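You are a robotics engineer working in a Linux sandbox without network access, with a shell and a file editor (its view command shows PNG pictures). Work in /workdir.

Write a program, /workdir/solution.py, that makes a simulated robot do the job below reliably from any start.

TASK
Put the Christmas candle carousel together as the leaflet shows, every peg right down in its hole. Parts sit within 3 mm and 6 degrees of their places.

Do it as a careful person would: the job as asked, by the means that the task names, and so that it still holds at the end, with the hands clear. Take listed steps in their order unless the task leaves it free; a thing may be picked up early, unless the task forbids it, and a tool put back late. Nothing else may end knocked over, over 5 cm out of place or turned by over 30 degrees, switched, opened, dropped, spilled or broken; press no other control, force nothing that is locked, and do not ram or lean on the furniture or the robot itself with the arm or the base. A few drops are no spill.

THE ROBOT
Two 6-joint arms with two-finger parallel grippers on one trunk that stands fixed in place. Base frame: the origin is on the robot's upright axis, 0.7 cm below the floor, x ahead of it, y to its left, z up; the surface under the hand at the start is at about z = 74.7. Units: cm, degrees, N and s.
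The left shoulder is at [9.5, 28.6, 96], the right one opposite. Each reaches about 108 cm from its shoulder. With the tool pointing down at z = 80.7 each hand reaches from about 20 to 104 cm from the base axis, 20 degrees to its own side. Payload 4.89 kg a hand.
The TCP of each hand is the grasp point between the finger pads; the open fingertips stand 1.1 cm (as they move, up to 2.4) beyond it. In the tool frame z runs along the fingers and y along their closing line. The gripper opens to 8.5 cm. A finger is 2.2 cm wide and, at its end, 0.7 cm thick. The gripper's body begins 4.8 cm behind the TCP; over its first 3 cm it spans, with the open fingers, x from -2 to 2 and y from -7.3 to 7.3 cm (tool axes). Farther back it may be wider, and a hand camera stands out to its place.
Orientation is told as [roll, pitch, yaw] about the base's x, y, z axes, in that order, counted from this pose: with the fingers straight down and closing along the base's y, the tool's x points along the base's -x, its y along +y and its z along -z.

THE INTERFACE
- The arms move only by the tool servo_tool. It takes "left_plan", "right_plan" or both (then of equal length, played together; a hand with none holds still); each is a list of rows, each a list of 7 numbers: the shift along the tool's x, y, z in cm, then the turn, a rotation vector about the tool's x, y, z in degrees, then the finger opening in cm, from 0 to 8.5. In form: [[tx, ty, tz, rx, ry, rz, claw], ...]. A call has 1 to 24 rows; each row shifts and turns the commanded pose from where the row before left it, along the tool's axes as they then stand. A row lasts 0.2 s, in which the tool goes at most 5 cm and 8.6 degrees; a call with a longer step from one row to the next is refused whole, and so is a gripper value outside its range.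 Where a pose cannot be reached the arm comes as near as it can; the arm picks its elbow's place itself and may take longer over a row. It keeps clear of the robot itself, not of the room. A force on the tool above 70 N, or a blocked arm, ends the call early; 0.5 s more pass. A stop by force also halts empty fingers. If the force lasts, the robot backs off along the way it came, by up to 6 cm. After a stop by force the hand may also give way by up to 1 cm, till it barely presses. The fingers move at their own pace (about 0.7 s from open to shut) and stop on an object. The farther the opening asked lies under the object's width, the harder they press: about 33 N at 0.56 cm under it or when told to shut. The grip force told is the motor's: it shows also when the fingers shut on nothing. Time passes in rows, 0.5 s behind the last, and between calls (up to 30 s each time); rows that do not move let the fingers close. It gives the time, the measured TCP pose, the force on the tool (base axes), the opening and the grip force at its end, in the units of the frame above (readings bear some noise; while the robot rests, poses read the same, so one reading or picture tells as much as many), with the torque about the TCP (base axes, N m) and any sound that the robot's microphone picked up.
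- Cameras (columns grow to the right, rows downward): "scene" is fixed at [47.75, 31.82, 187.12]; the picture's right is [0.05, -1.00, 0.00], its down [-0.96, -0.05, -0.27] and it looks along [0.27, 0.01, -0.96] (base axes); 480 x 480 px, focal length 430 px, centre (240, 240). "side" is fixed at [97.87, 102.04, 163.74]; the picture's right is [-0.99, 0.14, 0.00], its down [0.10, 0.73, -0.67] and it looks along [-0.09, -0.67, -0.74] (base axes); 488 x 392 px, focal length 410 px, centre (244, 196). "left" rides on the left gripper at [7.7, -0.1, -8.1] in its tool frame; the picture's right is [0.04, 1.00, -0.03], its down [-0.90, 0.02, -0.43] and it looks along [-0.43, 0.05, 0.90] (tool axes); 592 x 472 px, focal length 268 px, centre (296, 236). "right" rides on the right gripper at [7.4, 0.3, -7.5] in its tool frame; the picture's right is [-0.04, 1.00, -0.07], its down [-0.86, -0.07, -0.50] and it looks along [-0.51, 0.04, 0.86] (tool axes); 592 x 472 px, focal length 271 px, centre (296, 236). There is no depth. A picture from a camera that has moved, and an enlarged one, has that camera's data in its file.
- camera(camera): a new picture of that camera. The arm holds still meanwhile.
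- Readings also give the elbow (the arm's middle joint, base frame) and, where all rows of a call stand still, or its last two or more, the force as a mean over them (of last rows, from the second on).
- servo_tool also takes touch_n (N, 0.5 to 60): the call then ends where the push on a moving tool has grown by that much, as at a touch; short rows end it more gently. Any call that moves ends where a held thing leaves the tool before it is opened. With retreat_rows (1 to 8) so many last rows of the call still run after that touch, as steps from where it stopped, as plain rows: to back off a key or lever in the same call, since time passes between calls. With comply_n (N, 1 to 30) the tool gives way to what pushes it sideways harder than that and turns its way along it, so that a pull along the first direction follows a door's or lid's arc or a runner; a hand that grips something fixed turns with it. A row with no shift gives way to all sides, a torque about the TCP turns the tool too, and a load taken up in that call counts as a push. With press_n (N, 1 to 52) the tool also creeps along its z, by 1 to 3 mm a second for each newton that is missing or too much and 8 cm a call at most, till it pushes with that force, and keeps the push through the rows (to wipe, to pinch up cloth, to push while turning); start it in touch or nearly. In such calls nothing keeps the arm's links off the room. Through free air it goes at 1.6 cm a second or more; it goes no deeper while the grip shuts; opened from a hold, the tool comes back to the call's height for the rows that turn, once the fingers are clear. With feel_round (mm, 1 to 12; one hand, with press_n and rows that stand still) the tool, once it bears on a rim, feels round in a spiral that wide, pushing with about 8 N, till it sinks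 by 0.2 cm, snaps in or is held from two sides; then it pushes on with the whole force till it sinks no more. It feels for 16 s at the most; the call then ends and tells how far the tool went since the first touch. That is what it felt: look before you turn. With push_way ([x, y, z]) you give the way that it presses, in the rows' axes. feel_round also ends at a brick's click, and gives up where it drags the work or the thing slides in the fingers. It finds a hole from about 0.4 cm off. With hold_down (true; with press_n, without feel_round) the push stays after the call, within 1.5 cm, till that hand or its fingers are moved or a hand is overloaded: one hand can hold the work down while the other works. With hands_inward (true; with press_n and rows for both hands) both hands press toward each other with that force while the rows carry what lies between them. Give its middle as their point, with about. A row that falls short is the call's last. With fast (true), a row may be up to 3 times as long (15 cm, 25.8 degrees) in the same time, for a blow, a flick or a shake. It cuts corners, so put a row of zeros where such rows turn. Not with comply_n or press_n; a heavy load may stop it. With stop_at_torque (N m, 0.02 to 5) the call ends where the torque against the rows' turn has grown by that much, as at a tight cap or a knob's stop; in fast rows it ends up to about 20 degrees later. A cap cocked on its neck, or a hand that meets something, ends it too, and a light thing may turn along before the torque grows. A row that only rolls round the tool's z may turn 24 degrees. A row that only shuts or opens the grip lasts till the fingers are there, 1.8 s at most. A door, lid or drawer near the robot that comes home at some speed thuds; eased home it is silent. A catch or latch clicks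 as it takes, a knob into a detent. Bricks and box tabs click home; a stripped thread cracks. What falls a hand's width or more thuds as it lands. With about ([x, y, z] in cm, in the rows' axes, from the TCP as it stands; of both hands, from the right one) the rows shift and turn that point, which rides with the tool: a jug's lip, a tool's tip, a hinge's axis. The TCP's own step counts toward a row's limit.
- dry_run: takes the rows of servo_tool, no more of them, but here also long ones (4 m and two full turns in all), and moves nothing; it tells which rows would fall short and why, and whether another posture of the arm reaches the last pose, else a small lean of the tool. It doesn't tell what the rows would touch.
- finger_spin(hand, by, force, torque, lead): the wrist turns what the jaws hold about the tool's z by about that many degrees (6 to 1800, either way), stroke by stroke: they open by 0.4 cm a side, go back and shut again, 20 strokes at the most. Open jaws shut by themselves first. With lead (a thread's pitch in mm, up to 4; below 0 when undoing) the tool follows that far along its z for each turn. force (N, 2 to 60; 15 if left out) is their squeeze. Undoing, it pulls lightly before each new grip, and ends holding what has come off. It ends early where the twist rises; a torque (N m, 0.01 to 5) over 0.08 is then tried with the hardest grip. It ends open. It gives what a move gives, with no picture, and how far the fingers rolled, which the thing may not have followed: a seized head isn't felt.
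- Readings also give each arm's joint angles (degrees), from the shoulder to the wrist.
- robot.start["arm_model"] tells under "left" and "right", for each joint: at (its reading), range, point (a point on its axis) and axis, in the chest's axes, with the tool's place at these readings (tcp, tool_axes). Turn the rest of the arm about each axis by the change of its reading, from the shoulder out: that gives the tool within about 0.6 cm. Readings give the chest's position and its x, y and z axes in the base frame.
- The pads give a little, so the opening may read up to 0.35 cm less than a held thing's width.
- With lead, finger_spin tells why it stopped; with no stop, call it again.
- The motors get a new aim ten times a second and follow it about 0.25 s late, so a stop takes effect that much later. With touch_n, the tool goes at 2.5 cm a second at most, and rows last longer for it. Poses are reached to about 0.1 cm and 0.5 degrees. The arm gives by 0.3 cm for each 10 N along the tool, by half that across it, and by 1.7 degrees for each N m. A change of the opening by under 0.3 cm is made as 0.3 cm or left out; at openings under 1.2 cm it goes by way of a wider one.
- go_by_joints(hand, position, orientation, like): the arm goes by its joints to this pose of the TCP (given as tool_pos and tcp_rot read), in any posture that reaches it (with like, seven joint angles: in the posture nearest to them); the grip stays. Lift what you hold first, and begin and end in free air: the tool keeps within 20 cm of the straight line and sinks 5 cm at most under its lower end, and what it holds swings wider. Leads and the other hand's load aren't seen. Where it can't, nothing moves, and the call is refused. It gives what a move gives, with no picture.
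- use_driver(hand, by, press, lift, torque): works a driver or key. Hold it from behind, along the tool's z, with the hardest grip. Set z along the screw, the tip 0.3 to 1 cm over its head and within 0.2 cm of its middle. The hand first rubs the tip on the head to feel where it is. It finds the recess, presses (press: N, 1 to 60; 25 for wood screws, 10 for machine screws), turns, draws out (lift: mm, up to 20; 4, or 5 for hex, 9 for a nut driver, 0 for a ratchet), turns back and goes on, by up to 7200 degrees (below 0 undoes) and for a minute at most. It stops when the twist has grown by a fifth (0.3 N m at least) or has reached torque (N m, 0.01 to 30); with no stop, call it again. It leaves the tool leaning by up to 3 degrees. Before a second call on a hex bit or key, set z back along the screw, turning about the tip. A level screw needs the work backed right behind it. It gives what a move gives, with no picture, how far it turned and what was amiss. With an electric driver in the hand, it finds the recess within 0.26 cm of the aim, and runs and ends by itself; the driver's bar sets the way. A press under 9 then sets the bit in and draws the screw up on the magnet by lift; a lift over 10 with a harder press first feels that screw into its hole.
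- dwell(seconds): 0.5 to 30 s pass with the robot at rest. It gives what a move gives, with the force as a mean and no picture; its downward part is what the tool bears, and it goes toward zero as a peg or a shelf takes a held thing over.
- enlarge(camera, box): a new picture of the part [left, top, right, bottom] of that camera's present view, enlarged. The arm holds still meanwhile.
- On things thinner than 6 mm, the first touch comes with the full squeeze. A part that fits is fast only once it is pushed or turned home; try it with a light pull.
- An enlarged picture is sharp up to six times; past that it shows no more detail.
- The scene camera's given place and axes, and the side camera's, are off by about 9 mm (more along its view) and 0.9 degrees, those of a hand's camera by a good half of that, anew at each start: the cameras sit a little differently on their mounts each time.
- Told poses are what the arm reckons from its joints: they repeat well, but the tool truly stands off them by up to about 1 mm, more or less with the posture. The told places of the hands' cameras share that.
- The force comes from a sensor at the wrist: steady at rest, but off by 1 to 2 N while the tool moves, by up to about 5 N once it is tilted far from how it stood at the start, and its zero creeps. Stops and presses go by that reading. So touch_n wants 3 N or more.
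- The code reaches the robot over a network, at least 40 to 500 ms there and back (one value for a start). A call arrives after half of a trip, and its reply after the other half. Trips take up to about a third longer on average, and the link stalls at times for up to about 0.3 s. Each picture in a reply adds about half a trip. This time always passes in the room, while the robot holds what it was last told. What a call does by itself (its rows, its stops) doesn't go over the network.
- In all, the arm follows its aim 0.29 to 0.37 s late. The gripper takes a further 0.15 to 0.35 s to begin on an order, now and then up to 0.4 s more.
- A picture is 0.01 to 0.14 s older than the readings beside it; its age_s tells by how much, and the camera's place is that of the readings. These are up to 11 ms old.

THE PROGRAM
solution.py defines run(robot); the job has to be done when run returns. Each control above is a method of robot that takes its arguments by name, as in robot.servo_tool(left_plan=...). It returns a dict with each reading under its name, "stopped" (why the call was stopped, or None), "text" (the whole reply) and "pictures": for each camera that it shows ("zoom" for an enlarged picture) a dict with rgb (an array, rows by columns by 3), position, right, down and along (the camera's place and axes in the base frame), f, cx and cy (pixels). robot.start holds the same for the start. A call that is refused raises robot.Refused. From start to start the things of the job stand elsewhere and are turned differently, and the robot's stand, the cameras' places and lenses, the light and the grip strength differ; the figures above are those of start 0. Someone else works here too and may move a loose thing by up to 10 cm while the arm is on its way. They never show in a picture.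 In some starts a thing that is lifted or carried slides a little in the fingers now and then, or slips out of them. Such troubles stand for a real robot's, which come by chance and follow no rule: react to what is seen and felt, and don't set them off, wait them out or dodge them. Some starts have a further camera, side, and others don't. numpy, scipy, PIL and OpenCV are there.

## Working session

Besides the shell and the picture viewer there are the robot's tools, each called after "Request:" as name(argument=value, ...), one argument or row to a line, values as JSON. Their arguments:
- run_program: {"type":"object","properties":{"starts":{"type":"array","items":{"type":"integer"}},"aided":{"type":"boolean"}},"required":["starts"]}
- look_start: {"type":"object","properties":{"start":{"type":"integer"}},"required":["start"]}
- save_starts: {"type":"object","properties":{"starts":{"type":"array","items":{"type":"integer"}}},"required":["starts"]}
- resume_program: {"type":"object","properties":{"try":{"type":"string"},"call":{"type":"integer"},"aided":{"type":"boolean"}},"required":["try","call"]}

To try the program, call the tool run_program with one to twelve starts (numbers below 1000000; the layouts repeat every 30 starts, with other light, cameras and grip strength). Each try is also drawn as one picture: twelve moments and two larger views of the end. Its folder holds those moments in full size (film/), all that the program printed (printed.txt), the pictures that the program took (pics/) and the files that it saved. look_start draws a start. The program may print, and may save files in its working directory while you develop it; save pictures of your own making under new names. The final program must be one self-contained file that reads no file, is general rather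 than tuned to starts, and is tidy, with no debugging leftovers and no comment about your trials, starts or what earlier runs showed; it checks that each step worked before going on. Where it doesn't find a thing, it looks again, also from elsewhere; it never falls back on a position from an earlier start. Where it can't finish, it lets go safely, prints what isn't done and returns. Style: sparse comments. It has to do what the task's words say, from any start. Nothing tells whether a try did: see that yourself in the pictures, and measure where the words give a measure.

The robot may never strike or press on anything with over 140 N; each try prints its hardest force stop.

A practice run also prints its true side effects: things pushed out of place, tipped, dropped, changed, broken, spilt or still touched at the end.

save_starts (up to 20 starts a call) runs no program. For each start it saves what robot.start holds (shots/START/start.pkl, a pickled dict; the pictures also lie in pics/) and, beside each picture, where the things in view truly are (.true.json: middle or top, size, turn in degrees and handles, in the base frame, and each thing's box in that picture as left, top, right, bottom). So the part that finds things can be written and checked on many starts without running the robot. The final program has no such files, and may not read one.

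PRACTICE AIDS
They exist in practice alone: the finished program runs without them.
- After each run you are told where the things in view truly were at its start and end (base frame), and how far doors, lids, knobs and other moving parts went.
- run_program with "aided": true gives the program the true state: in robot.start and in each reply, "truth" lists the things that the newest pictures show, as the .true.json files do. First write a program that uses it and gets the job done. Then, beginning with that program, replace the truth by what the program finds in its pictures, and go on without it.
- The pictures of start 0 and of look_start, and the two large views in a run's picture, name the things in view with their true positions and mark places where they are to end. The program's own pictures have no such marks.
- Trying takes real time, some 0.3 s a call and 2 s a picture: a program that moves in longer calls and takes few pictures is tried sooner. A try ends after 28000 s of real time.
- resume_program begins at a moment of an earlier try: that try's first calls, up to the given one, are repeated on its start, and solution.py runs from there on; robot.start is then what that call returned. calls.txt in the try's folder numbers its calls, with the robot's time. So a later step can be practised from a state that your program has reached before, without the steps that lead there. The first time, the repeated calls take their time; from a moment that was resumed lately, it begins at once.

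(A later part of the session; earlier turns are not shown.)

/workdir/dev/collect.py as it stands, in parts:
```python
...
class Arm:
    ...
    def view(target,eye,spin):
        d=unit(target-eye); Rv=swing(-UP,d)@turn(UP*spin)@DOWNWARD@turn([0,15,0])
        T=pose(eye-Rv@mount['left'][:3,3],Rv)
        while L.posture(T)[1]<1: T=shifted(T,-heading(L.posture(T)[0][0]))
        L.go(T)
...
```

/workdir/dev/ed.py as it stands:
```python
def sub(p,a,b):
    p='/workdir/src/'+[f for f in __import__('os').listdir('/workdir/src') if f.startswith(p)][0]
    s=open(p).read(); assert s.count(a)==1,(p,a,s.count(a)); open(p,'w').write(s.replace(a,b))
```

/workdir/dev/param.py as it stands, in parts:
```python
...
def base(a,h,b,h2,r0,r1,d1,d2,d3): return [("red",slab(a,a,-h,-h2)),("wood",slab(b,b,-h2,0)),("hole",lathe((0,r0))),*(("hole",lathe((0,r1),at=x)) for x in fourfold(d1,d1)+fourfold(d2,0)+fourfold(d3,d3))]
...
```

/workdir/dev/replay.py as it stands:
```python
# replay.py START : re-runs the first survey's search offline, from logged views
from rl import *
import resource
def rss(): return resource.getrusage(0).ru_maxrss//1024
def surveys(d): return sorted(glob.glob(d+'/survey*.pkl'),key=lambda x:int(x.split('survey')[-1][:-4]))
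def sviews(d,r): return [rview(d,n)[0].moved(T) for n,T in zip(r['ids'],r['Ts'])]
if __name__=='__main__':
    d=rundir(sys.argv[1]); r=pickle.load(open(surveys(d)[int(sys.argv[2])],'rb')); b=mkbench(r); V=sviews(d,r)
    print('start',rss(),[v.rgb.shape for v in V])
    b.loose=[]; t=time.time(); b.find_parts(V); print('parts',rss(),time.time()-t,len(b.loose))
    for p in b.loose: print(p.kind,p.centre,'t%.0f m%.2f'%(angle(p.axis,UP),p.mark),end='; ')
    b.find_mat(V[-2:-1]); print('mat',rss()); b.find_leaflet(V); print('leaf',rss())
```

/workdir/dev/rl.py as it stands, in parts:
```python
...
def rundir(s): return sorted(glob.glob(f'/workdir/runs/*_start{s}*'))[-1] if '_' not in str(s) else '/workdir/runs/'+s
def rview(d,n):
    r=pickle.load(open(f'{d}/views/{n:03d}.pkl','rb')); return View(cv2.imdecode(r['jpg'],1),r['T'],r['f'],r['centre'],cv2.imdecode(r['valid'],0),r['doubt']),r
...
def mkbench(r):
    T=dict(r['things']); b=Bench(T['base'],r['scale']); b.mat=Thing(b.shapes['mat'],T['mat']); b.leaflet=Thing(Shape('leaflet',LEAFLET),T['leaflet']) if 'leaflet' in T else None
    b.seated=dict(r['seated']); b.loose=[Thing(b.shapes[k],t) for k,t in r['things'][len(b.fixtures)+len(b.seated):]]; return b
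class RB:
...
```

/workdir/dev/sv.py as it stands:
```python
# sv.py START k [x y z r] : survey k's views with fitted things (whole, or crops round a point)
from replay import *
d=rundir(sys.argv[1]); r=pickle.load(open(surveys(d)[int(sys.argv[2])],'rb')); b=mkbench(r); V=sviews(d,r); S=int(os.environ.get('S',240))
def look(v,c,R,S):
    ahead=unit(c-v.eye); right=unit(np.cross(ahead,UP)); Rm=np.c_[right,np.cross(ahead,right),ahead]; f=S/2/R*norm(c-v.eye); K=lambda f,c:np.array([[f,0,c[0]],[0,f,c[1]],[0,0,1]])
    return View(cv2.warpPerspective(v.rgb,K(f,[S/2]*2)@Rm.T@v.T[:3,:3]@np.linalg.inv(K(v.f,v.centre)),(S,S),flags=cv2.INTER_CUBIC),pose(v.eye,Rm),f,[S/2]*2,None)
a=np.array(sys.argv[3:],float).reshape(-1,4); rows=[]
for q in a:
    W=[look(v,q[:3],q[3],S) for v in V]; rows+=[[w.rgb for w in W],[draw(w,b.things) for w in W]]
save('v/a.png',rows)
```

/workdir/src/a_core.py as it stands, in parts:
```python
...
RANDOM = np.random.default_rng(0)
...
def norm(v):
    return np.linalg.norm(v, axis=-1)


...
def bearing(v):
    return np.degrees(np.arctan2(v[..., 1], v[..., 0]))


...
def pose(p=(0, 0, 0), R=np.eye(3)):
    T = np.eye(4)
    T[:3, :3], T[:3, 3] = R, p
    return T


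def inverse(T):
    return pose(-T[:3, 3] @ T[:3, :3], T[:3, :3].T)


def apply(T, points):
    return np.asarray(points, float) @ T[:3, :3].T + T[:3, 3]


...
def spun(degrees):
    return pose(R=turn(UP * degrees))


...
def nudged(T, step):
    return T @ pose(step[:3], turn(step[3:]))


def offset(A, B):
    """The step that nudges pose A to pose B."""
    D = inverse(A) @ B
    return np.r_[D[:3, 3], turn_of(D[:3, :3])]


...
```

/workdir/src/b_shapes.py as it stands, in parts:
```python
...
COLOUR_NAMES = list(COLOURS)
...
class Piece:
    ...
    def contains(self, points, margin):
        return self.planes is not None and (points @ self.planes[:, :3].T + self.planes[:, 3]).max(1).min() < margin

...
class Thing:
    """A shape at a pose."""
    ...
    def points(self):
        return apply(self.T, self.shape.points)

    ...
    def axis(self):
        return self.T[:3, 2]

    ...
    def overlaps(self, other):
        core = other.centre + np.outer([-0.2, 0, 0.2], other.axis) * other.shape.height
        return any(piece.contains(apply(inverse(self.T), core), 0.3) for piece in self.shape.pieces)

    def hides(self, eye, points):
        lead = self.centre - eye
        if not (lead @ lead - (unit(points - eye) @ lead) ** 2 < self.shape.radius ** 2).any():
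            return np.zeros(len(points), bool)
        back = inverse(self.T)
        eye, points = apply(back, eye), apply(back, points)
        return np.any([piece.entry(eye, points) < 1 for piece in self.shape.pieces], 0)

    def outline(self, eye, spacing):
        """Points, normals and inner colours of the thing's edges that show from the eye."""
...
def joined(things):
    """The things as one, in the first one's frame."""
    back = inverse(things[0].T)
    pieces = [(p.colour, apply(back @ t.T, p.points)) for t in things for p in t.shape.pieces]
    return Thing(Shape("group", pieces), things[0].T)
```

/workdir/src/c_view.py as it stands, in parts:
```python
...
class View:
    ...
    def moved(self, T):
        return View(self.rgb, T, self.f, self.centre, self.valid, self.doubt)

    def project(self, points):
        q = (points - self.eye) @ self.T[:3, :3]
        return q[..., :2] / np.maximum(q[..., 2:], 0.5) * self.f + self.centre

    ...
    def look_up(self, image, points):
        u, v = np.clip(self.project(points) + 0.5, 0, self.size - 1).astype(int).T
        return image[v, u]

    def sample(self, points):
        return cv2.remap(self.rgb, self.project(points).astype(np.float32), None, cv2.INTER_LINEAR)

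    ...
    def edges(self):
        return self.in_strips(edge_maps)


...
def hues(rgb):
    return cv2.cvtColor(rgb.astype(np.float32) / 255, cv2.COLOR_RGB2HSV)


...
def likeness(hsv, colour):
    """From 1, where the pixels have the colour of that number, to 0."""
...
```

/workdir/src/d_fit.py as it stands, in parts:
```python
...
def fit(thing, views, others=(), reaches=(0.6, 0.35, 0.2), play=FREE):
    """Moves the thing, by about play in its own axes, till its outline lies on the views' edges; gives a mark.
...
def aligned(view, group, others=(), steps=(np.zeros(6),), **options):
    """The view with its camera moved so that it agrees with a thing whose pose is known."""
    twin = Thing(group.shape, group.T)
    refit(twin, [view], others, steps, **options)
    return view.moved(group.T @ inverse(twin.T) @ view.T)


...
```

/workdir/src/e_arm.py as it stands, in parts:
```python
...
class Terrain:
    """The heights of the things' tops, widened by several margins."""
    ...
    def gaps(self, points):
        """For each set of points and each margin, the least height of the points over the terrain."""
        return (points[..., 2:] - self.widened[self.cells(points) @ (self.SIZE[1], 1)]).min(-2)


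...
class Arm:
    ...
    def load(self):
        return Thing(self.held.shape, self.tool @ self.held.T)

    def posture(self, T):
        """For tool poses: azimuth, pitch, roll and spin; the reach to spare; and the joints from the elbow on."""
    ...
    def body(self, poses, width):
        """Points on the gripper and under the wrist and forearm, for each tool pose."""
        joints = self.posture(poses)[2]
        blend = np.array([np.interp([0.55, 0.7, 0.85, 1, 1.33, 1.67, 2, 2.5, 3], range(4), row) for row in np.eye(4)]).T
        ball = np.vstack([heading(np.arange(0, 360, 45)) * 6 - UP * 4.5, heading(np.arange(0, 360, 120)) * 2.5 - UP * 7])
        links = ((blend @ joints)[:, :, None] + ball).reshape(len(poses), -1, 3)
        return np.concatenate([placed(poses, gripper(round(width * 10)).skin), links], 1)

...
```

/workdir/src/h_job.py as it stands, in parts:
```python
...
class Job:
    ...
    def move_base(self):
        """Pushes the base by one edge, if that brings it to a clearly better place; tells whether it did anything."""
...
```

View /workdir/v/a.png

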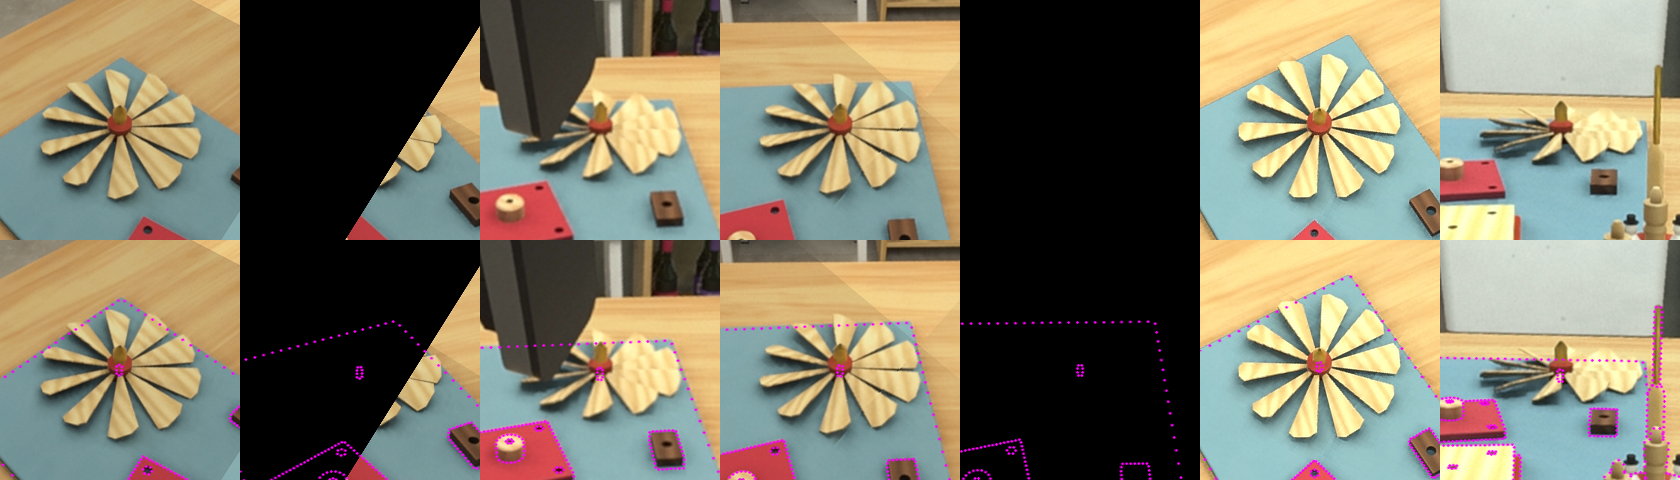

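```bash
cd /workdir && cat > /tmp/c.py <<'E'
import sys; sys.path.insert(0,'/workdir/dev')
from replay import *
d=rundir(139); r=pickle.load(open(surveys(d)[0],'rb')); b=mkbench(r); V=sviews(d,r)
for p in b.loose: print(p.kind,apply(inverse(b.mat.T),p.centre)/b.scale,b.mat.overlaps(p))
for a in range(0,36,6):
    t=Thing(b.shapes['fan'],b.mat.T@pose(np.array([32.45,-3.35,0])*b.scale)@spun(a)); m=fit(t,V,b.things); print(a,m,b.mat.overlaps(t),t.points[:,2].min()-b.floor)
E
python3 /tmp/c.py; grep -n "def overlaps" -A4 src/b_shapes.py;  grep -n "def contains" -A2 src/b_shapes.py; grep -n "def possible" -A2 src/d_fit.py
```

```text
roof [16.57  6.76  1.25] False
turntable [ -2.29 -13.01   8.28] False
tree [-13.49  -7.46   3.02] False
tree [-42.11   2.81   3.06] False
tree [-27.3   12.9    3.05] False
tree [-48.74  -9.83  -0.12] False
candle [-16.32  -3.4    2.97] False
candle [-36.52  -3.38   3.  ] False
candle [-22.62  -1.06   3.08] False
candle [-29.91  -1.22   3.12] False
holder [-38.75   6.81   1.36] False
holder [-18.27  15.21  -0.09] False
holder [-42.02  15.52  -0.12] False
holder [-34.68   0.36   1.08] False
pillar [-30.88  -7.64   6.  ] False
pillar [-23.07 -10.09   6.22] False
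pillar [-16.82 -12.5    5.98] False
pillar [-36.55 -10.09   6.18] False
0 0.6918440647566952 True 1.1405622757546325
6 0.22027915903082199 False 1.1812940406495613
12 0.18628297652727688 True 1.1097032348103255
18 0.2020837081226586 True 0.9603761319664983
24 0.6914903183212169 True 1.139880938021932
30 0.6916083005591848 True 1.1399575304308058
172:    def overlaps(self, other):
173-        core = other.centre + np.outer([-0.2, 0, 0.2], other.axis) * other.shape.height
174-        return any(piece.contains(apply(inverse(self.T), core), 0.3) for piece in self.shape.pieces)
175-
176-    def hides(self, eye, points):
86:    def contains(self, points, margin):
87-        return self.planes is not None and (points @ self.planes[:, :3].T + self.planes[:, 3]).max(1).min() < margin
88-
156:    def possible(thing, slack):
157-        return -slack < thing.points[:, 2].min() - floor < 4 + slack and not any(t.overlaps(thing) for t in known + found)
158-
```

```bash
cd /workdir && cat > /tmp/c.py <<'E'
import sys; sys.path.insert(0,'/workdir/dev')
from replay import *
for f in sorted(glob.glob('/workdir/dev/lay*.pkl'))+[surveys(rundir(s))[0] for s in (131,)]:
    b=mkbench(pickle.load(open(f,'rb')))
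    print(f[-9:],[(list((apply(inverse(b.mat.T),p.centre)/b.scale).round(1).tolist()),b.mat.overlaps(p)) for p in b.loose if p.kind=='holder' and p.axis[2]>.98])
E
python3 /tmp/c.py
```

```text
/lay0.pkl [([-39.1, 12.9, 1.3], False), ([-28.4, -13.1, 1.3], False), ([-1.0, 12.0, 1.4], False)]
/lay1.pkl [([-25.4, 0.4, 1.3], False), ([7.3, 11.9, 1.3], False)]
lay10.pkl [([-8.7, 15.6, 0.2], False), ([-31.0, 7.0, 1.3], False), ([-28.3, 15.8, 0.2], False), ([-3.9, 12.1, 1.3], False)]
lay13.pkl [([-31.0, 6.3, 1.3], False), ([3.0, 9.5, 1.3], False)]
lay14.pkl [([-27.9, 15.4, 0.2], False), ([-17.9, 13.2, 1.3], False), ([-41.8, 11.0, 1.4], False), ([5.8, 12.0, 1.3], False)]
lay15.pkl [([-44.1, -8.7, 0.1], False), ([-35.7, 13.4, 1.4], False)]
lay16.pkl [([-41.3, 8.4, 1.4], False), ([-23.4, 13.0, 1.4], False), ([-41.8, -2.6, 1.3], False), ([-48.6, -14.2, 0.2], False)]
/lay2.pkl [([-26.8, 7.1, 1.3], False), ([-31.7, 6.7, 1.4], False)]
lay20.pkl [([-25.7, 13.3, 1.3], False), ([-1.4, 13.4, 1.3], False), ([-11.6, 9.2, 1.3], False)]
lay22.pkl [([-40.8, 8.7, 1.3], False), ([-40.9, -1.1, 1.3], False), ([-40.6, -9.4, 1.4], False)]
lay24.pkl [([-18.2, 15.3, 0.2], False), ([-13.8, -0.5, 1.4], False), ([-40.6, 9.6, 1.3], False), ([3.0, 10.7, 1.4], False)]
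lay27.pkl [([-9.8, 9.4, 1.3], False), ([-4.5, 10.4, 1.3], False), ([-0.1, 8.8, 1.4], False)]
/lay3.pkl [([-42.0, 4.8, 1.3], False), ([-29.5, 14.9, 0.1], False)]
/lay8.pkl [([-16.9, 15.4, 0.2], False), ([-24.4, 6.2, 1.3], False)]
/lay9.pkl [([-47.2, -11.1, 0.1], False), ([-1.2, 3.4, 1.3], False), ([-12.8, -6.7, 1.4], False)]
vey55.pkl [([-41.5, 2.0, 1.3], False), ([-20.9, 0.1, 1.4], False), ([-14.3, 0.5, 1.4], False)]
```

```bash
cd /workdir && python3 - <<'E'
import sys; sys.path.insert(0,'dev')
from ed import sub
sub('b','''other.axis) * other.shape.height
        return any(piece.contains(apply(inverse(self.T), core), 0.3)''','''other.axis) * other.shape.height * (other.shape.height > 5.5)
        return any(piece.contains(apply(inverse(self.T), core), 0.2)''')
E
sed -n '/take holder/,/take turntable/p' runs/015_start129/log.txt | head -32 | cut -c1-1000 | tail -22; echo; grep -e check -e views -e "SETB" -e "touch_n': 18" -e "aligned group \[1" -e find_base runs/015_start130/log.txt | cut -c1-150 | head -60
```

```text
[65 106 156]    FULL stopped in row 9 (left hand): the force on the tool changed by as much as was asked; the commanded pose now lies on the row's line, as far along as the tool got
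[66 108 159] move_base
[69 117 168]    servo {'touch_n': 6}  F [-0.3, -1.2, -0.4] w 8.52
[70 122 178]    servo {'touch_n': 18} stopped in row 20  F [-0.6, -0.5, 0.0] w 8.52
[70 122 178]    FULL stopped in row 20 (left hand): the force on the tool changed by as much as was asked; the commanded pose now lies on the row's line, as far along as the tool got
[70 122 178] !! SETBACK the base can't be pushed 
[70 122 178] survey
[108 157 223]    fit find_base group [20, 21, 22, 23, 24, 25, 26] d [0.22 0.   0.06] [ 0.4 -0.1 -0.5] sup 0.29 shown 6.54
[108 157 225]    fit find_base group [20, 21, 22, 23, 24, 25, 26] d [-0.01  0.    0.03] [ 0.1 -0.3 -0.2] sup 0.80 shown 6.55
[108 157 225]    fit find_base group [20, 21, 22, 23, 24, 25, 26] d [ 0.09 -0.03  0.01] [-0.2 -0.6  0.5] sup 0.33 shown 6.77
[108 157 225]    fit find_base group [20, 21, 22, 23, 24, 25, 26] d [-0.   -0.01  0.06] [-0.2 -0.7 -0.2] sup 0.34 shown 6.64
[108 157 225]    fit find_base group [20, 21, 22, 23, 24, 25, 26] d [-0.14  0.15  0.08] [ 0.3 -0.   0.1] sup 0.30 shown 6.51
[108 157 225] find_parts 
[108 157 228]    views [20, 21, 22, 23, 24, 25, 26] scale 0.969 base@[83.4 28.6 76.8] t0 mat z 75.87 seated 0 loose 19 roof@[87.6 59.8 77. ] t12 m0.69; fan@[111.2  52.9  78.2] t0 m0.67; turntable@[95.6 36.6 84.1] t0 m0.67; tree@[64.2 31.8 78.8] t0 m0.76; tree@[70.5 38.5 78.8] t0 m0.76; tree@[52.  22.6 78.8] t0 m0.59; candle@[64.9 12.8 78.7] t0 m0.63; candle@[60.3  8.1 78.7] t1 m0.61; candle@[55.7  3.4 78.7] t2 m0.62; candle@[70.9 15.  78.7] t1 m0.60; holder@[53.7 -9.1 76. ] t1 m0.78; holder@[74.  17.5 77.2] t1 m0.77; pillar@[74.  12.8 81.9] t0 m0.76; pillar@[66.9  9.  81.6] t0 m0.75; pillar@[64.9  3.6 81.8] t0 m0.73; pillar@[60.3 -1.1 81.8] t0 m0.73; holder@[31.4 -0.9 76. ] t1 m0.72; tree@[44.  -1.4 77.6] t0 m0.42; holder@[58.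  11.3 76.9] t48 m0.58
[108 157 228] move_base
[110 171 239]    servo {'touch_n': 6}  F [0.6, -0.6, -0.6] w 8.52
[111 174 243]    servo {'touch_n': 18}  F [2.9, -2.0, 1.9] w 8.52
[112 175 245] survey
[150 210 292]    fit find_base group [27, 28, 29, 30, 31, 32, 33] d [ 0.05 -0.08  0.01] [ 0.1 -0.3 -0.1] sup 0.82 shown 6.50
[150 210 292] find_parts 
[150 210 296]    views [27, 28, 29, 30, 31, 32, 33] scale 0.969 base@[81.8 29.6 76.8] t0 mat z 75.87 seated 0 loose 18 roof@[87.6 59.8 77. ] t12 m0.69; fan@[111.1  52.9  78.2] t0 m0.67; turntable@[95.6 36.6 84.1] t0 m0.67; tree@[64.1 31.8 78.8] t0 m0.78; tree@[70.4 38.4 78.8] t0 m0.74; tree@[52.  22.6 78.8] t0 m0.60; candle@[64.8 12.8 78.7] t1 m0.62; candle@[60.3  8.1 78.7] t1 m0.64; candle@[55.7  3.6 78.6] t4 m0.60; candle@[70.9 15.  78.8] t1 m0.60; holder@[53.6 -9.1 76. ] t1 m0.79; holder@[74.1 17.5 77.1] t1 m0.78; pillar@[74.  12.8 81.8] t0 m0.77; pillar@[66.9  9.  81.6] t0 m0.76; pillar@[64.9  3.6 81.8] t0 m0.74; pillar@[60.3 -1.1 81.8] t0 m0.74; holder@[31.4 -0.9 76. ] t1 m0.72; holder@[57.9 11.3 76.9] t47 m0.61
[150 210 296] move_base

[49 41 50]    fit aligned group [1] d [ 0.58 -0.45 -1.77] [-0.8 -0.9  0.3] sup 0.72 shown 1.00
[55 41 59]    fit aligned group [16] d [-0.83  0.88  1.24] [ 0.  -0.1  0.7] sup 0.36 shown 1.00
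[55 41 96]    views [2, 4, 6, 8, 10, 1, 16] scale 0.976 base@[90.8 17.2 76.6] t5 mat z 75.99 seated 0 loose 19 roof@[84.3 45.4 77.2] t1 m0.65; fan@[10
[55 41 96]    fit aligned group [1] d [-0.    0.03 -0.  ] [ 0.1  0.1 -0. ] sup 0.83 shown 1.00
[55 41 97]    fit aligned group [16] d [ 0.19  0.01 -0.05] [-0.  -0.4 -0.1] sup 0.35 shown 0.99
[70 94 153]    fit check base [20, 21] d [-0.01  0.07  0.06] [-0.2 -0.2  0.2] sup 0.29 shown 1.10
[70 94 153]    fit check tree [20, 21] d [-0.02 -0.02 -0.03] [-0.1  0.  -0. ] sup 0.20 shown 0.97
[70 94 153]    fit check tree [20, 21] d [ 0.04 -0.02 -0.02] [-0.1  0.   0. ] sup 0.16 shown 0.97
[70 94 153]    fit check tree [20, 21] d [ 0.06 -0.03 -0.  ] [ 0.2 -0.2 -0. ] sup 0.27 shown 1.00
[70 94 153]    fit check tree [20, 21] d [-0.03 -0.02 -0.06] [0.1 0.  0. ] sup 0.21 shown 1.31
[82 120 193]    servo {'touch_n': 18}  F [3.7, -4.3, 4.2] w 8.53
[83 122 200]    servo {'touch_n': 18} stopped in row 7 ( F [-0.3, 0.5, 0.4] w 8.53
[83 122 200] !! SETBACK the base can't be pushed 
[121 146 234]    fit find_base group [23, 24, 25, 26, 27, 28, 29] d [-0.22  0.01  0.11] [0.6 0.3 0.6] sup 0.19 shown 6.73
[121 146 237]    fit find_base group [23, 24, 25, 26, 27, 28, 29] d [-0.05  0.    0.35] [-0.1 -0.5 -0.1] sup 0.73 shown 6.52
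[121 146 237]    fit find_base group [23, 24, 25, 26, 27, 28, 29] d [-0.09  0.04  0.39] [ 0.1 -0.2 -0.2] sup 0.27 shown 6.45
[121 146 237]    fit find_base group [23, 24, 25, 26, 27, 28, 29] d [-0.04 -0.06  0.29] [-0.8 -1.   0.2] sup 0.29 shown 6.31
[121 146 237]    fit find_base group [23, 24, 25, 26, 27, 28, 29] d [-0.21  0.12  0.29] [ 0.2 -0.8 -0.3] sup 0.27 shown 6.70
[121 146 240]    views [23, 24, 25, 26, 27, 28, 29] scale 0.976 base@[84.6 24.3 77. ] t0 mat z 75.99 seated 0 loose 19 fan@[108.4  57.7  78.4] t0 m0.6
[124 161 256]    servo {'touch_n': 18}  F [0.6, -1.4, 0.4] w 8.53
[163 186 290]    fit find_base group [30, 31, 32, 33, 34, 35, 36] d [-0.07  0.01  0.04] [-0.1 -0.4 -0.1] sup 0.75 shown 6.36
[163 186 294]    views [30, 31, 32, 33, 34, 35, 36] scale 0.976 base@[81.4 28.1 77. ] t0 mat z 75.99 seated 0 loose 19 fan@[108.4  57.7  78.4] t0 m0.6
[181 218 340]    fit check tree [42, 43] d [-0.03  0.01  0.  ] [0. 0. 0.] sup 0.21 shown 0.96
[181 218 340]    fit check holder [42, 43] d [-0.05  0.04  0.03] [0. 0. 0.] sup 0.29 shown 0.95
[181 218 340]    fit check holder [42, 43] d [ 0.04 -0.01  0.04] [ 0.   0.1 -0. ] sup 0.15 shown 1.00
[181 218 340]    fit check tree [42, 43] d [ 0.05 -0.    0.01] [-0.1 -0.  -0. ] sup 0.18 shown 0.96
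[181 218 340]    fit check tree [42, 43] d [-0.   -0.02 -0.05] [-0.  0. -0.] sup 0.17 shown 1.00
[196 242 373]    fit check tree [47, 48] d [0.04 0.01 0.03] [-0.2 -0.1 -0. ] sup 0.21 shown 0.96
[196 242 373]    fit check holder [47, 48] d [0.06 0.02 0.07] [ 0. -0. -0.] sup 0.30 shown 0.95
[196 242 373]    fit check holder [47, 48] d [ 0.03 -0.03 -0.  ] [ 0.   0.1 -0. ] sup 0.14 shown 1.00
[196 242 373] !! SETBACK the holder is no longer where it was 
[234 266 406]    fit find_base group [49, 50, 51, 52, 53, 54, 55] d [0.06 0.01 0.02] [ 0.  -0.3  0. ] sup 0.72 shown 6.39
[234 266 410]    views [49, 50, 51, 52, 53, 54, 55] scale 0.976 base@[81.3 28.1 76.9] t0 mat z 75.99 seated 2 loose 17 fan@[108.4  57.7  78.4] t0 m0.6
[252 299 457]    fit check tree [61, 62] d [-0.03  0.   -0.01] [ 0.  0. -0.] sup 0.18 shown 0.96
[252 299 457]    fit check holder [61, 62] d [0.05 0.01 0.04] [ 0.  -0.1  0. ] sup 0.29 shown 1.00
[252 299 457]    fit check holder [61, 62] d [ 0.01 -0.01 -0.01] [-0. -0. -0.] sup 0.25 shown 0.34
[252 299 457]    fit check tree [61, 62] d [ 0.03 -0.03 -0.03] [ 0.  0. -0.] sup 0.13 shown 0.97
[252 299 457] !! SETBACK the tree is no longer where it was 
[290 323 494]    fit find_base group [63, 64, 65, 66, 67, 68, 69] d [0.05 0.03 0.05] [ 0.  -0.3  0.1] sup 0.70 shown 6.37
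[290 323 497]    views [63, 64, 65, 66, 67, 68, 69] scale 0.976 base@[81.4 28.2 77. ] t0 mat z 75.99 seated 3 loose 16 fan@[108.4  57.7  78.4] t0 m0.6
[308 358 544]    fit check tree [75, 76] d [ 0.01 -0.03 -0.03] [-0.1  0.  -0. ] sup 0.22 shown 0.97
[308 358 544]    fit check holder [75, 76] d [ 0.02 -0.    0.03] [0. 0. 0.] sup 0.20 shown 0.34
[308 358 544]    fit check tree [75, 76] d [ 0.   -0.01 -0.02] [-0.  0.  0.] sup 0.16 shown 0.97
[308 358 544]    fit check tree [75, 76] d [ 0.05 -0.02  0.  ] [-0.   0.3 -0. ] sup 0.28 shown 1.00
[308 358 544]    fit check tree [75, 76] d [0.01 0.02 0.07] [-0.  0.  0.] sup 0.13 shown 1.00
[308 358 544] !! SETBACK the tree is no longer where it was 
[346 382 581]    fit find_base group [77, 78, 79, 80, 81, 82, 83] d [ 0.08  0.02 -0.02] [ 0.  -0.3 -0. ] sup 0.76 shown 6.40
[346 382 584]    views [77, 78, 79, 80, 81, 82, 83] scale 0.976 base@[81.4 28.1 76.9] t0 mat z 75.99 seated 4 loose 15 fan@[108.4  57.7  78.3] t0 m0.6
[364 414 632]    fit check base [89, 90] d [ 0.04 -0.01  0.05] [ 0.3  0.1 -0.2] sup 0.28 shown 0.57
[364 414 632]    fit check holder [89, 90] d [-0.04  0.03  0.  ] [-0.  -0.1 -0. ] sup 0.20 shown 0.35
[364 414 632]    fit check tree [89, 90] d [ 0.06 -0.02  0.03] [-0.  0.  0.] sup 0.26 shown 0.62
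[380 446 677]    fit check base [94, 95] d [0.02 0.   0.04] [ 0.5  0.1 -0.2] sup 0.29 shown 0.53
[380 446 677]    fit check pillar [94, 95] d [ 0.16 -0.1  -0.  ] [ 0.2  0.4 -0. ] sup 0.29 shown 0.93
[380 446 677]    fit check tree [94, 95] d [ 0.02 -0.05 -0.09] [ 0.1  0.1 -0. ] sup 0.17 shown 1.00
[396 477 724]    fit check pillar [99, 100] d [-0.07  0.05  0.02] [-0.1 -0.1 -0. ] sup 0.29 shown 0.93
[396 477 724]    fit check tree [99, 100] d [-0.    0.01  0.03] [ 0.  0. -0.] sup 0.14 shown 0.89
[396 477 724] !! SETBACK the tree is no longer where it was 
[434 500 757]    fit find_base group [101, 102, 103, 104, 105, 106, 107] d [ 0.09 -0.05  0.03] [ 0.  -0.2  0. ] sup 0.64 shown 6.47
[434 500 761]    views [101, 102, 103, 104, 105, 106, 107] scale 0.976 base@[81.3 28.1 76.9] t0 mat z 75.99 seated 7 loose 12 fan@[108.4  57.7  78.3] 
[445 526 791]    fit aligned group [112] d [ 0.1  -0.04  0.05] [ 0. -0.  0.] sup 0.36 shown 0.56
```

```bash
cd /workdir && cat > /tmp/d.py <<'E'
import sys; sys.path.insert(0,'/workdir/dev')
from replay import *
class Stop(Exception): pass
for s in (129,130,131,144):
    d=rundir(s); r=pickle.load(open(surveys(d)[0],'rb')); b=mkbench(r)
    j=Job(RB(d)); j.bench=b; j.helper.tool=j.lookout
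    j.park=lambda p,a=():(print('park',p.kind),b.loose.remove(p))
    G=[]
    j.arm.travel=lambda *a:None
    def creep(g,*a,**k):
        G.append(g)
        if len(G)==2: raise Stop
    j.arm.creep=creep
    try:
        while j.move_base(): pass
    except Stop: pass
    print(s,'base in mat',apply(inverse(b.mat.T),b.base.T[:3,3]),'dist',norm(G[1][:3,3]-G[0][:3,3]),'dz',G[1][2,3]-G[0][2,3],'q',j.arm.posture(G[0])[0],j.arm.posture(G[0])[1])
    for f in np.linspace(0,1,6):
        T=pose(G[0][:3,3]*(1-f)+G[1][:3,3]*f,G[0][:3,:3]); P=j.arm.body(T[None],8.5)
        low=P[0][P[0][:,2].argmin()]
        print('  ',Terrain([b.mat],b.floor).gaps(P)[0],Terrain(b.loose,0).gaps(P)[0],apply(inverse(b.mat.T),low))
E
python3 /tmp/d.py
```

```text
park holder
129 base in mat [  2.94 -11.9    1.84] dist 11.106613693533202 dz 0.02046112815500578 q [ -3.86  17.47  -9.87 -28.75] 4.58051082348419
   [1.85 1.85 1.85 1.85 1.85] [76.6  16.1  13.76 12.74 12.74] [  0.08 -23.6    0.73]
   [1.85 1.85 1.85 1.85 1.85] [15.56 14.58 13.77 13.77 13.57] [ -0.33 -21.41   0.74]
   [1.86 1.86 1.86 1.86 1.86] [16.22 15.28 14.42 13.73 11.5 ] [ -0.74 -19.23   0.74]
   [1.86 1.86 1.86 1.86 0.77] [11.95 11.95 11.95 11.95 11.53] [ -1.14 -17.05   0.75]
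   [0.99 0.78 0.78 0.78 0.77] [76.62 15.05 13.36 11.56  9.67] [ -1.55 -14.86   0.75]
   [0.77 0.77 0.77 0.77 0.77] [76.62 76.62 11.15  9.39  9.1 ] [ -1.95 -12.68   0.75]
park roof
park holder
130 base in mat [ -1.19 -16.29   1.57] dist 16.731870842169805 dz 1.2485147262584206 q [ -7.97  18.88 -17.11 -39.34] 2.7244748297965486
   [0.64 0.64 0.64 0.64 0.64] [19.7  18.4  18.4  18.39 17.19] [  2.07 -27.82  -0.48]
   [0.89 0.89 0.89 0.89 0.89] [75.76 19.39 19.39 18.09 18.09] [  2.56 -24.52  -0.23]
   [1.14 1.14 1.14 1.14 1.14] [76.01 23.56 20.9  19.6  19.6 ] [  3.06 -21.22   0.02]
   [1.39 1.39 1.39 1.39 1.39] [23.69 21.97 20.67 20.67 11.87] [  3.55 -17.92   0.26]
   [0.91 0.63 0.62 0.62 0.53] [14.92 13.44 12.04 11.61 11.61] [  4.05 -14.62   0.51]
   [0.78 0.78 0.78 0.78 0.78] [12.42 11.99 11.96 11.96 11.96] [  4.55 -11.32   0.76]
park tree
131 base in mat [ 1.18 -4.09  2.01] dist 10.392767579794937 dz -0.03278389451040198 q [-10.28  12.37  -8.53 -34.35] 3.08959998684513
   [2.09 2.09 1.38 0.92 0.92] [75.83 75.83 17.97 17.97 17.96] [ -3.6  -14.92   0.91]
   [0.91 0.91 0.91 0.91 0.91] [75.83 75.83 75.83 75.83 17.59] [ -3.63 -12.84   0.9 ]
   [0.91 0.91 0.91 0.91 0.91] [75.82 75.82 75.82 75.82 18.  ] [ -3.66 -10.77   0.89]
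   [0.9 0.9 0.9 0.9 0.9] [75.81 75.81 75.81 75.81 75.81] [-3.7  -8.69  0.89]
   [0.89 0.89 0.89 0.89 0.89] [75.81 75.81 75.81 75.81 75.81] [-3.73 -6.61  0.88]
   [0.89 0.89 0.89 0.89 0.89] [75.8 75.8 75.8 75.8 75.8] [-3.76 -4.53  0.87]
park tree
park holder
144 base in mat [  2.97 -14.31   1.87] dist 15.638999168626086 dz 1.0859899013512972 q [ -6.81  27.85 -11.23 -23.18] 2.260392335999896
   [0.78 0.78 0.78 0.78 0.78] [74.77 74.77 12.08 12.08 12.02] [  1.13 -26.3   -0.36]
   [1. 1. 1. 1. 1.] [17.73 16.26 14.84 14.42 12.04] [  0.31 -23.29  -0.15]
   [1.22 1.22 1.22 1.22 1.22] [75.2  75.2  75.2  12.18 10.82] [ -0.5  -20.27   0.07]
   [1.43 1.43 1.43 0.83 0.54] [75.42 75.42 75.42 11.1  11.06] [ -1.32 -17.26   0.29]
   [0.75 0.75 0.67 0.52 0.52] [75.64 11.46  9.1   8.01  8.01] [ -2.13 -14.25   0.5 ]
   [0.74 0.74 0.74 0.74 0.74] [75.85 75.85 10.37  8.69  6.3 ] [ -2.95 -11.24   0.72]
```

```bash
cd /workdir && python3 dev/sv.py 129 2 44 -1.5 77.7 6 && cp v/a.png v/b.png; ls runs/015_start130/survey*; python3 dev/sv.py 130 11 85.8 22.6 79.9 6 70 10 78 20
```

```text
runs/015_start130/survey121.pkl
runs/015_start130/survey163.pkl
runs/015_start130/survey234.pkl
runs/015_start130/survey290.pkl
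runs/015_start130/survey346.pkl
runs/015_start130/survey434.pkl
runs/015_start130/survey490.pkl
runs/015_start130/survey55.pkl
runs/015_start130/survey698.pkl
runs/015_start130/survey755.pkl
runs/015_start130/survey807.pkl
runs/015_start130/survey845.pkl
runs/015_start130/survey883.pkl
runs/015_start130/survey921.pkl
runs/015_start130/survey959.pkl
runs/015_start130/survey997.pkl
```

View /workdir/v/b.png

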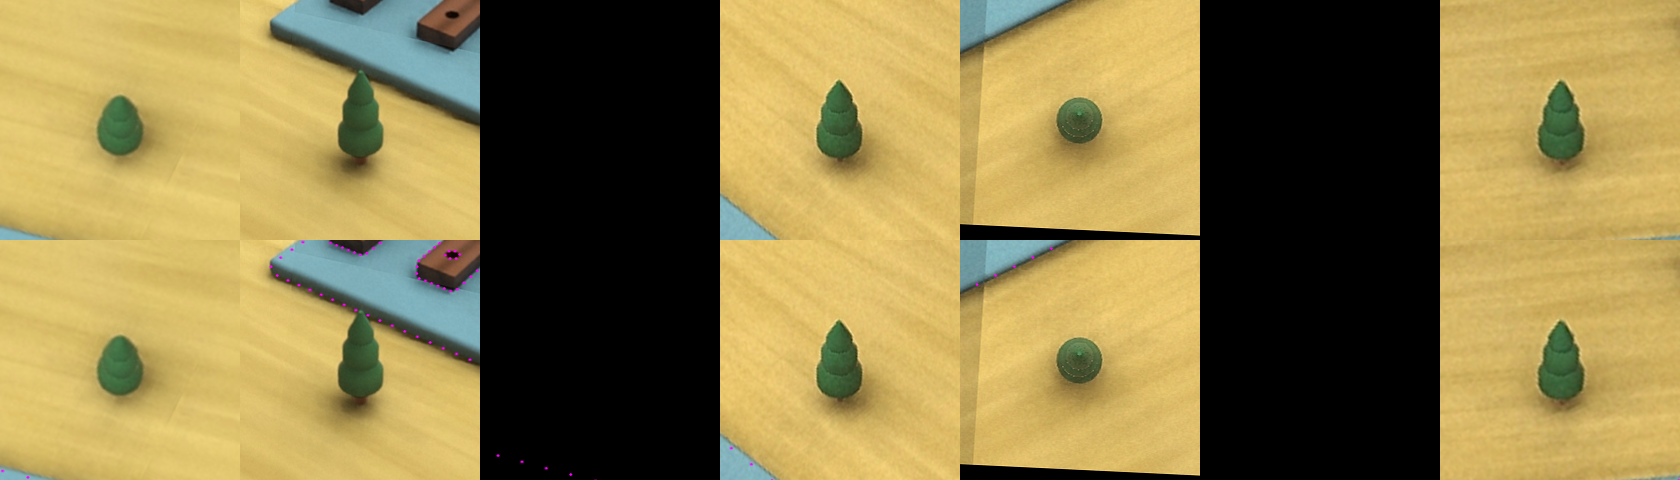

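View /workdir/v/a.png

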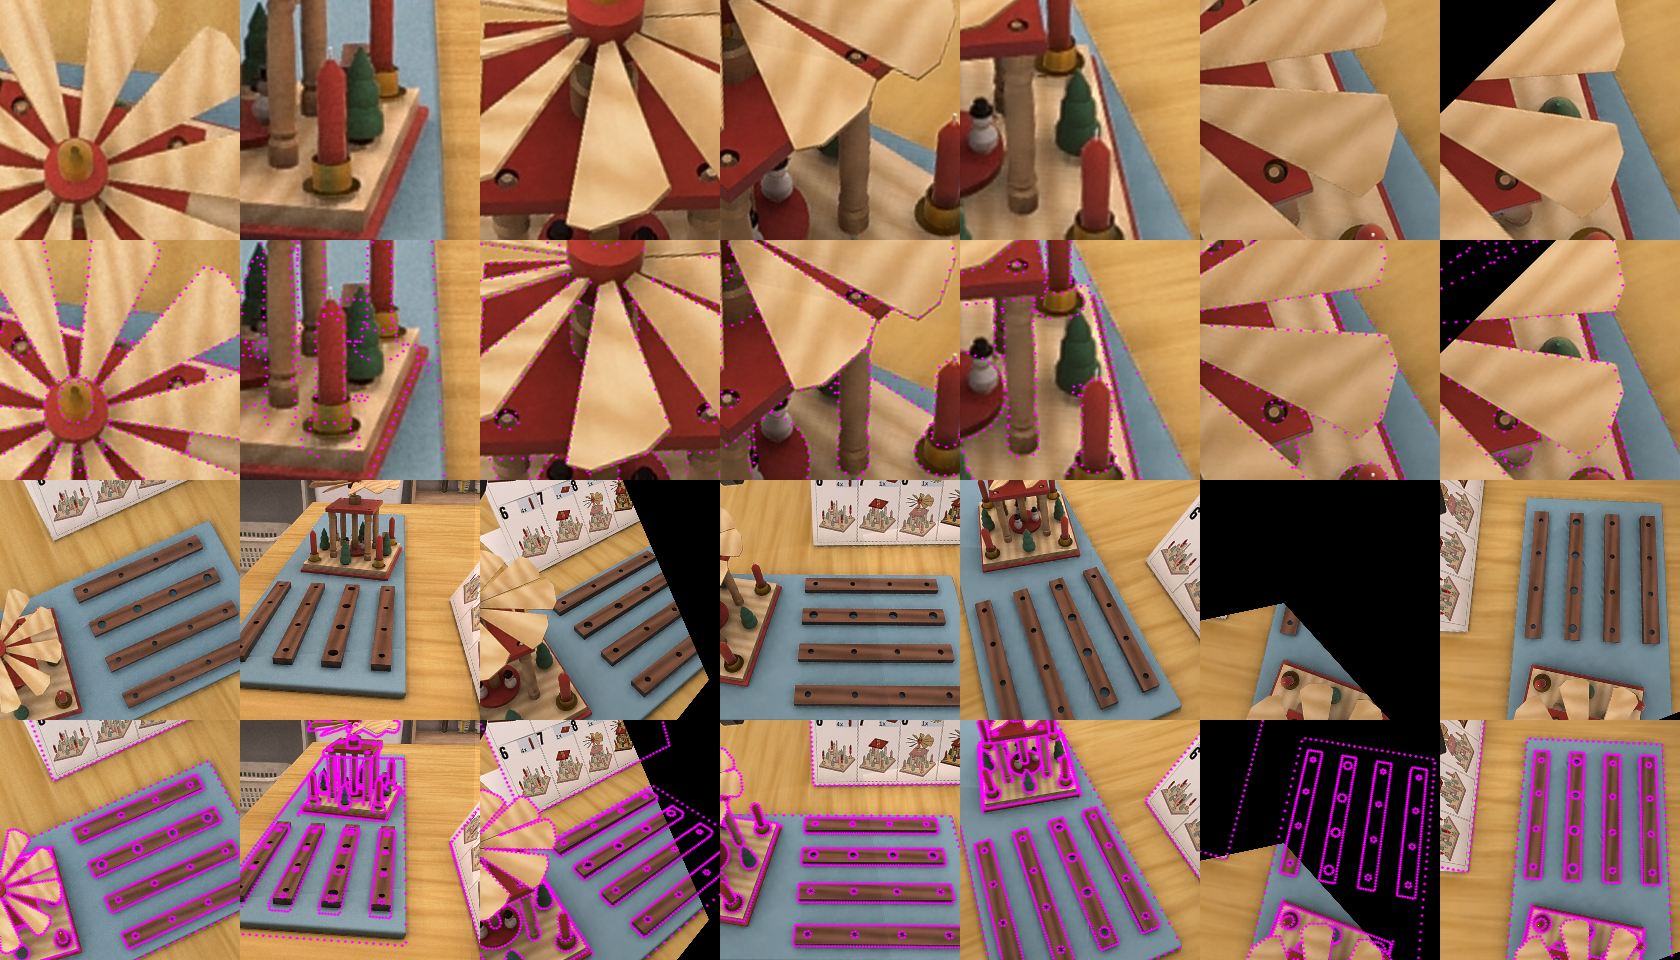

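```bash
cd /workdir && cat > dev/cols.py <<'E'
from replay import *
D={}
for d in sorted(sum((glob.glob(f'/workdir/runs/{a}_*') for a in sys.argv[1:]),[])):
    if not surveys(d): continue
    r=pickle.load(open(surveys(d)[0],'rb')); b=mkbench(r); V=sviews(d,r)
    for t in b.loose:
        for v in V:
            P,N,C=t.outline(v.eye,.3); ok=v.look_up(v.valid,P)>0
            for o in b.things:
                if o is not t: ok[ok]=~o.hides(v.eye,P[ok])
            for c in set(C[ok]):
                m=ok&(C==c)
                if m.sum()>12:
                    h=hues(v.sample((P[m]-.2*N[m])[None]))[0]; l=likeness(h,c).mean(); h[:,0]=(h[:,0]+60)%360-60
                    D.setdefault((t.kind,COLOUR_NAMES[c]),[]).append(np.r_[np.median(h,0),l])
for k,v in D.items():
    v=np.array(v); print(k,len(v),*[np.percentile(v[:,i],[1,5,50,95,99]) for i in range(4)])
E
python3 dev/cols.py 014 015 008; python3 - <<'E'
import cv2,numpy as np
im=cv2.imread('/workdir/v/b.png')
for x,y in ((120,135),(360,135),(840,135),(1080,120),(1560,135)): print(cv2.cvtColor(im[y-6:y+6,x-18:x+18].mean((0,1))[None,None].astype('f4')/255,cv2.COLOR_BGR2HSV))
E
```

```text
('roof', 'red') 86 [-5.89 -3.93  3.32 14.43 44.79] [0.2  0.46 0.66 0.78 0.8 ] [0.3  0.36 0.67 0.84 0.87] [0.18 0.36 0.89 1.   1.  ]
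('roof', 'wood') 81 [14.   18.   31.2  45.48 48.08] [0.3  0.34 0.49 0.69 0.72] [0.39 0.45 0.72 0.95 0.98] [0.32 0.43 0.81 1.   1.  ]
('roof', 'hole') 84 [ -7.54  -2.8    8.51 190.32 207.91] [0.22 0.24 0.63 0.97 0.99] [0.15 0.16 0.25 0.65 0.73] [0.   0.04 1.   1.   1.  ]
('fan', 'red') 62 [-6.45  1.87 14.39 28.86 31.44] [0.43 0.45 0.65 0.78 0.79] [0.45 0.48 0.6  0.71 0.75] [0.11 0.18 0.58 0.87 1.  ]
('fan', 'brass') 63 [20.67 26.08 32.87 42.35 43.67] [0.53 0.61 0.76 0.87 0.9 ] [0.42 0.46 0.54 0.66 0.72] [0.09 0.24 0.83 1.   1.  ]
('fan', 'wood') 77 [29.12 29.3  34.84 46.58 49.44] [0.2  0.28 0.39 0.49 0.52] [0.48 0.59 0.83 0.96 0.98] [0.61 0.78 1.   1.   1.  ]
('turntable', 'red') 91 [-7.74 -5.28  7.78 17.38 22.92] [0.46 0.51 0.64 0.73 0.75] [0.36 0.4  0.52 0.71 0.79] [0.32 0.46 0.75 0.97 1.  ]
('turntable', 'brass') 87 [26.88 29.36 37.25 46.01 47.2 ] [0.38 0.58 0.72 0.82 0.82] [0.37 0.41 0.51 0.66 0.71] [0.02 0.27 0.82 0.99 1.  ]
('turntable', 'wood') 91 [25.35 26.1  34.29 44.6  46.25] [0.37 0.41 0.49 0.56 0.58] [0.47 0.49 0.58 0.76 0.87] [0.73 0.8  0.91 1.   1.  ]
('tree', 'green') 340 [ 49.09  95.38 128.04 143.19 148.39] [0.29 0.31 0.37 0.47 0.51] [0.21 0.23 0.3  0.4  0.45] [0.18 0.44 0.92 1.   1.  ]
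('tree', 'brown') 2 [34.3  34.36 35.02 35.67 35.73] [0.61 0.61 0.62 0.63 0.63] [0.25 0.25 0.28 0.31 0.31] [0.51 0.52 0.6  0.68 0.69]
('candle', 'red') 347 [-8.87 -7.02  3.55 13.28 14.  ] [0.52 0.58 0.7  0.81 0.85] [0.34 0.38 0.5  0.67 0.73] [0.53 0.58 0.95 1.   1.  ]
('holder', 'brass') 335 [25.62 28.25 36.   46.48 49.57] [0.42 0.6  0.75 0.88 0.9 ] [0.19 0.22 0.3  0.47 0.52] [0.23 0.58 0.95 1.   1.  ]
('holder', 'hole') 175 [16.06 20.   30.59 42.6  45.2 ] [0.74 0.8  0.95 0.98 0.99] [0.11 0.13 0.18 0.23 0.26] [1. 1. 1. 1. 1.]
('pillar', 'wood') 369 [25.07 26.41 36.   45.16 48.83] [0.3  0.38 0.47 0.54 0.58] [0.4  0.44 0.58 0.75 0.83] [0.91 0.95 1.   1.   1.  ]
[[[115.97727      0.40295273   0.4082516 ]]]
[[[104.70526      0.43438327   0.30947712]]]
[[[107.334694     0.4241626    0.34856573]]]
[[[85.790184    0.39930332  0.35446623]]]
[[[113.907875     0.41959417   0.3705338 ]]]
```

```bash
cd /workdir && python3 - <<'E'
import sys; sys.path.insert(0,'dev')
from ed import sub
sub('b','"green": (130, 0.45, 0.35, 26, 0.18, 0.27), "red": (1, 0.76, 0.6, 12, 0.2, 0.42)','"green": (120, 0.43, 0.35, 35, 0.18, 0.27), "red": (3, 0.73, 0.6, 13, 0.2, 0.42)')
sub('d','''def rate(shape, guesses, views):''','''def realigned(view, group):
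    """As aligned, for a camera that may be a few centimetres and degrees off."""
    points, normals, _ = group.outline(view.eye, 0.6)
    shown = view.look_up(view.valid, points) > 0
    points, normals = points[shown], normals[shown]
    directions = np.round(bearing(view.project(points + 0.1 * normals) - view.project(points)) / 22.5).astype(int) % 8
    pivot = pose(points.mean(0), view.T[:3, :3])

    def agreement(tried):
        u, v = tried.pixels(points)
        return view.edges[directions, v, u].mean()

    for spread in (1.4, 1, 0.7, 0.5, 0.3, 0.15):
        tries = [view.moved(nudged(pivot, step) @ inverse(pivot) @ view.T)
                 for step in RANDOM.normal(0, spread, (1000, 6)) * [1, 1, 0.7, 0.4, 0.4, 0.5]]
        view.T = max([view, *tries], key=agreement).T
    return aligned(view, group)


def rate(shape, guesses, views):''')
sub('c','''    def look_up(self, image, points):
        u, v = np.clip(self.project(points) + 0.5, 0, self.size - 1).astype(int).T
''','''    def pixels(self, points):
        return np.clip(self.project(points) + 0.5, 0, self.size - 1).astype(int).T

    def look_up(self, image, points):
        u, v = self.pixels(points)
''')
E
cat > /tmp/e.py <<'E'
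import sys; sys.path.insert(0,'/workdir/dev')
from replay import *
for d in sorted(glob.glob('/workdir/runs/01[45]_*')):
    if not surveys(d): continue
    r=pickle.load(open(surveys(d)[0],'rb')); b=mkbench(r); out=[]; t0=time.time()
    for n,g,sd in ((r['ids'][-2],joined(b.fixtures),.7),(r['ids'][-1],joined([b.mat,b.base]),.5)):
        v,_=rview(d,n); T0=v.T
        for k in range(5):
            v.T=T0 if k==0 else nudged(good,RANDOM.normal(0,sd,6))
            w=realigned(v,g); tw=Thing(g.shape,g.T); fit(tw,[w],reaches=(.2,)); out.append(tw.support)
            if k==0: good=w.T; e=offset(T0,good)
    print(d[-8:],np.array(out),e,'%.1f s'%((time.time()-t0)/10))
E
python3 /tmp/e.py
```

```text
_start60 [0.79 0.79 0.79 0.79 0.79 0.59 0.59 0.59 0.59 0.59] [-0.43  0.03  0.45  0.01 -0.1  -0.15] 0.5 s
_start76 [0.69 0.69 0.69 0.69 0.69 0.49 0.49 0.49 0.49 0.49] [ 0.13 -0.21 -1.28  0.41  0.35 -0.33] 0.4 s
_start80 [0.69 0.69 0.69 0.69 0.69 0.62 0.62 0.62 0.61 0.62] [-0.39  0.   -0.08 -0.15 -0.1   0.47] 0.4 s
_start82 [0.72 0.72 0.72 0.72 0.72 0.6  0.6  0.6  0.6  0.6 ] [-0.07  0.13 -0.41 -0.08  0.38 -0.63] 0.4 s
start110 [0.71 0.71 0.71 0.71 0.71 0.62 0.62 0.62 0.62 0.62] [-0.53  0.35 -0.44  0.06  0.41 -0.19] 0.4 s
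start122 [0.7  0.7  0.7  0.7  0.7  0.54 0.54 0.54 0.54 0.54] [ 0.36  0.28  0.26 -0.54 -0.14 -0.25] 0.4 s
start129 [0.75 0.75 0.75 0.75 0.75 0.49 0.49 0.49 0.49 0.49] [-0.89 -0.68  0.28  0.25 -0.25  0.41] 0.4 s
start130 [0.74 0.74 0.74 0.74 0.74 0.59 0.59 0.59 0.59 0.59] [-0.13 -0.72 -1.11  0.99 -0.45  0.09] 0.4 s
start131 [0.57 0.57 0.57 0.57 0.57 0.56 0.56 0.56 0.56 0.56] [-0.2   0.05  0.51 -0.38 -0.15  0.1 ] 0.4 s
start139 [0.76 0.76 0.76 0.76 0.76 0.61 0.61 0.61 0.61 0.61] [ 0.44 -0.29  0.37 -0.09  0.17 -0.09] 0.4 s
start144 [0.77 0.77 0.77 0.77 0.77 0.5  0.5  0.5  0.5  0.5 ] [-0.01  0.35 -0.17  0.49 -0.18  0.21] 0.4 s
```

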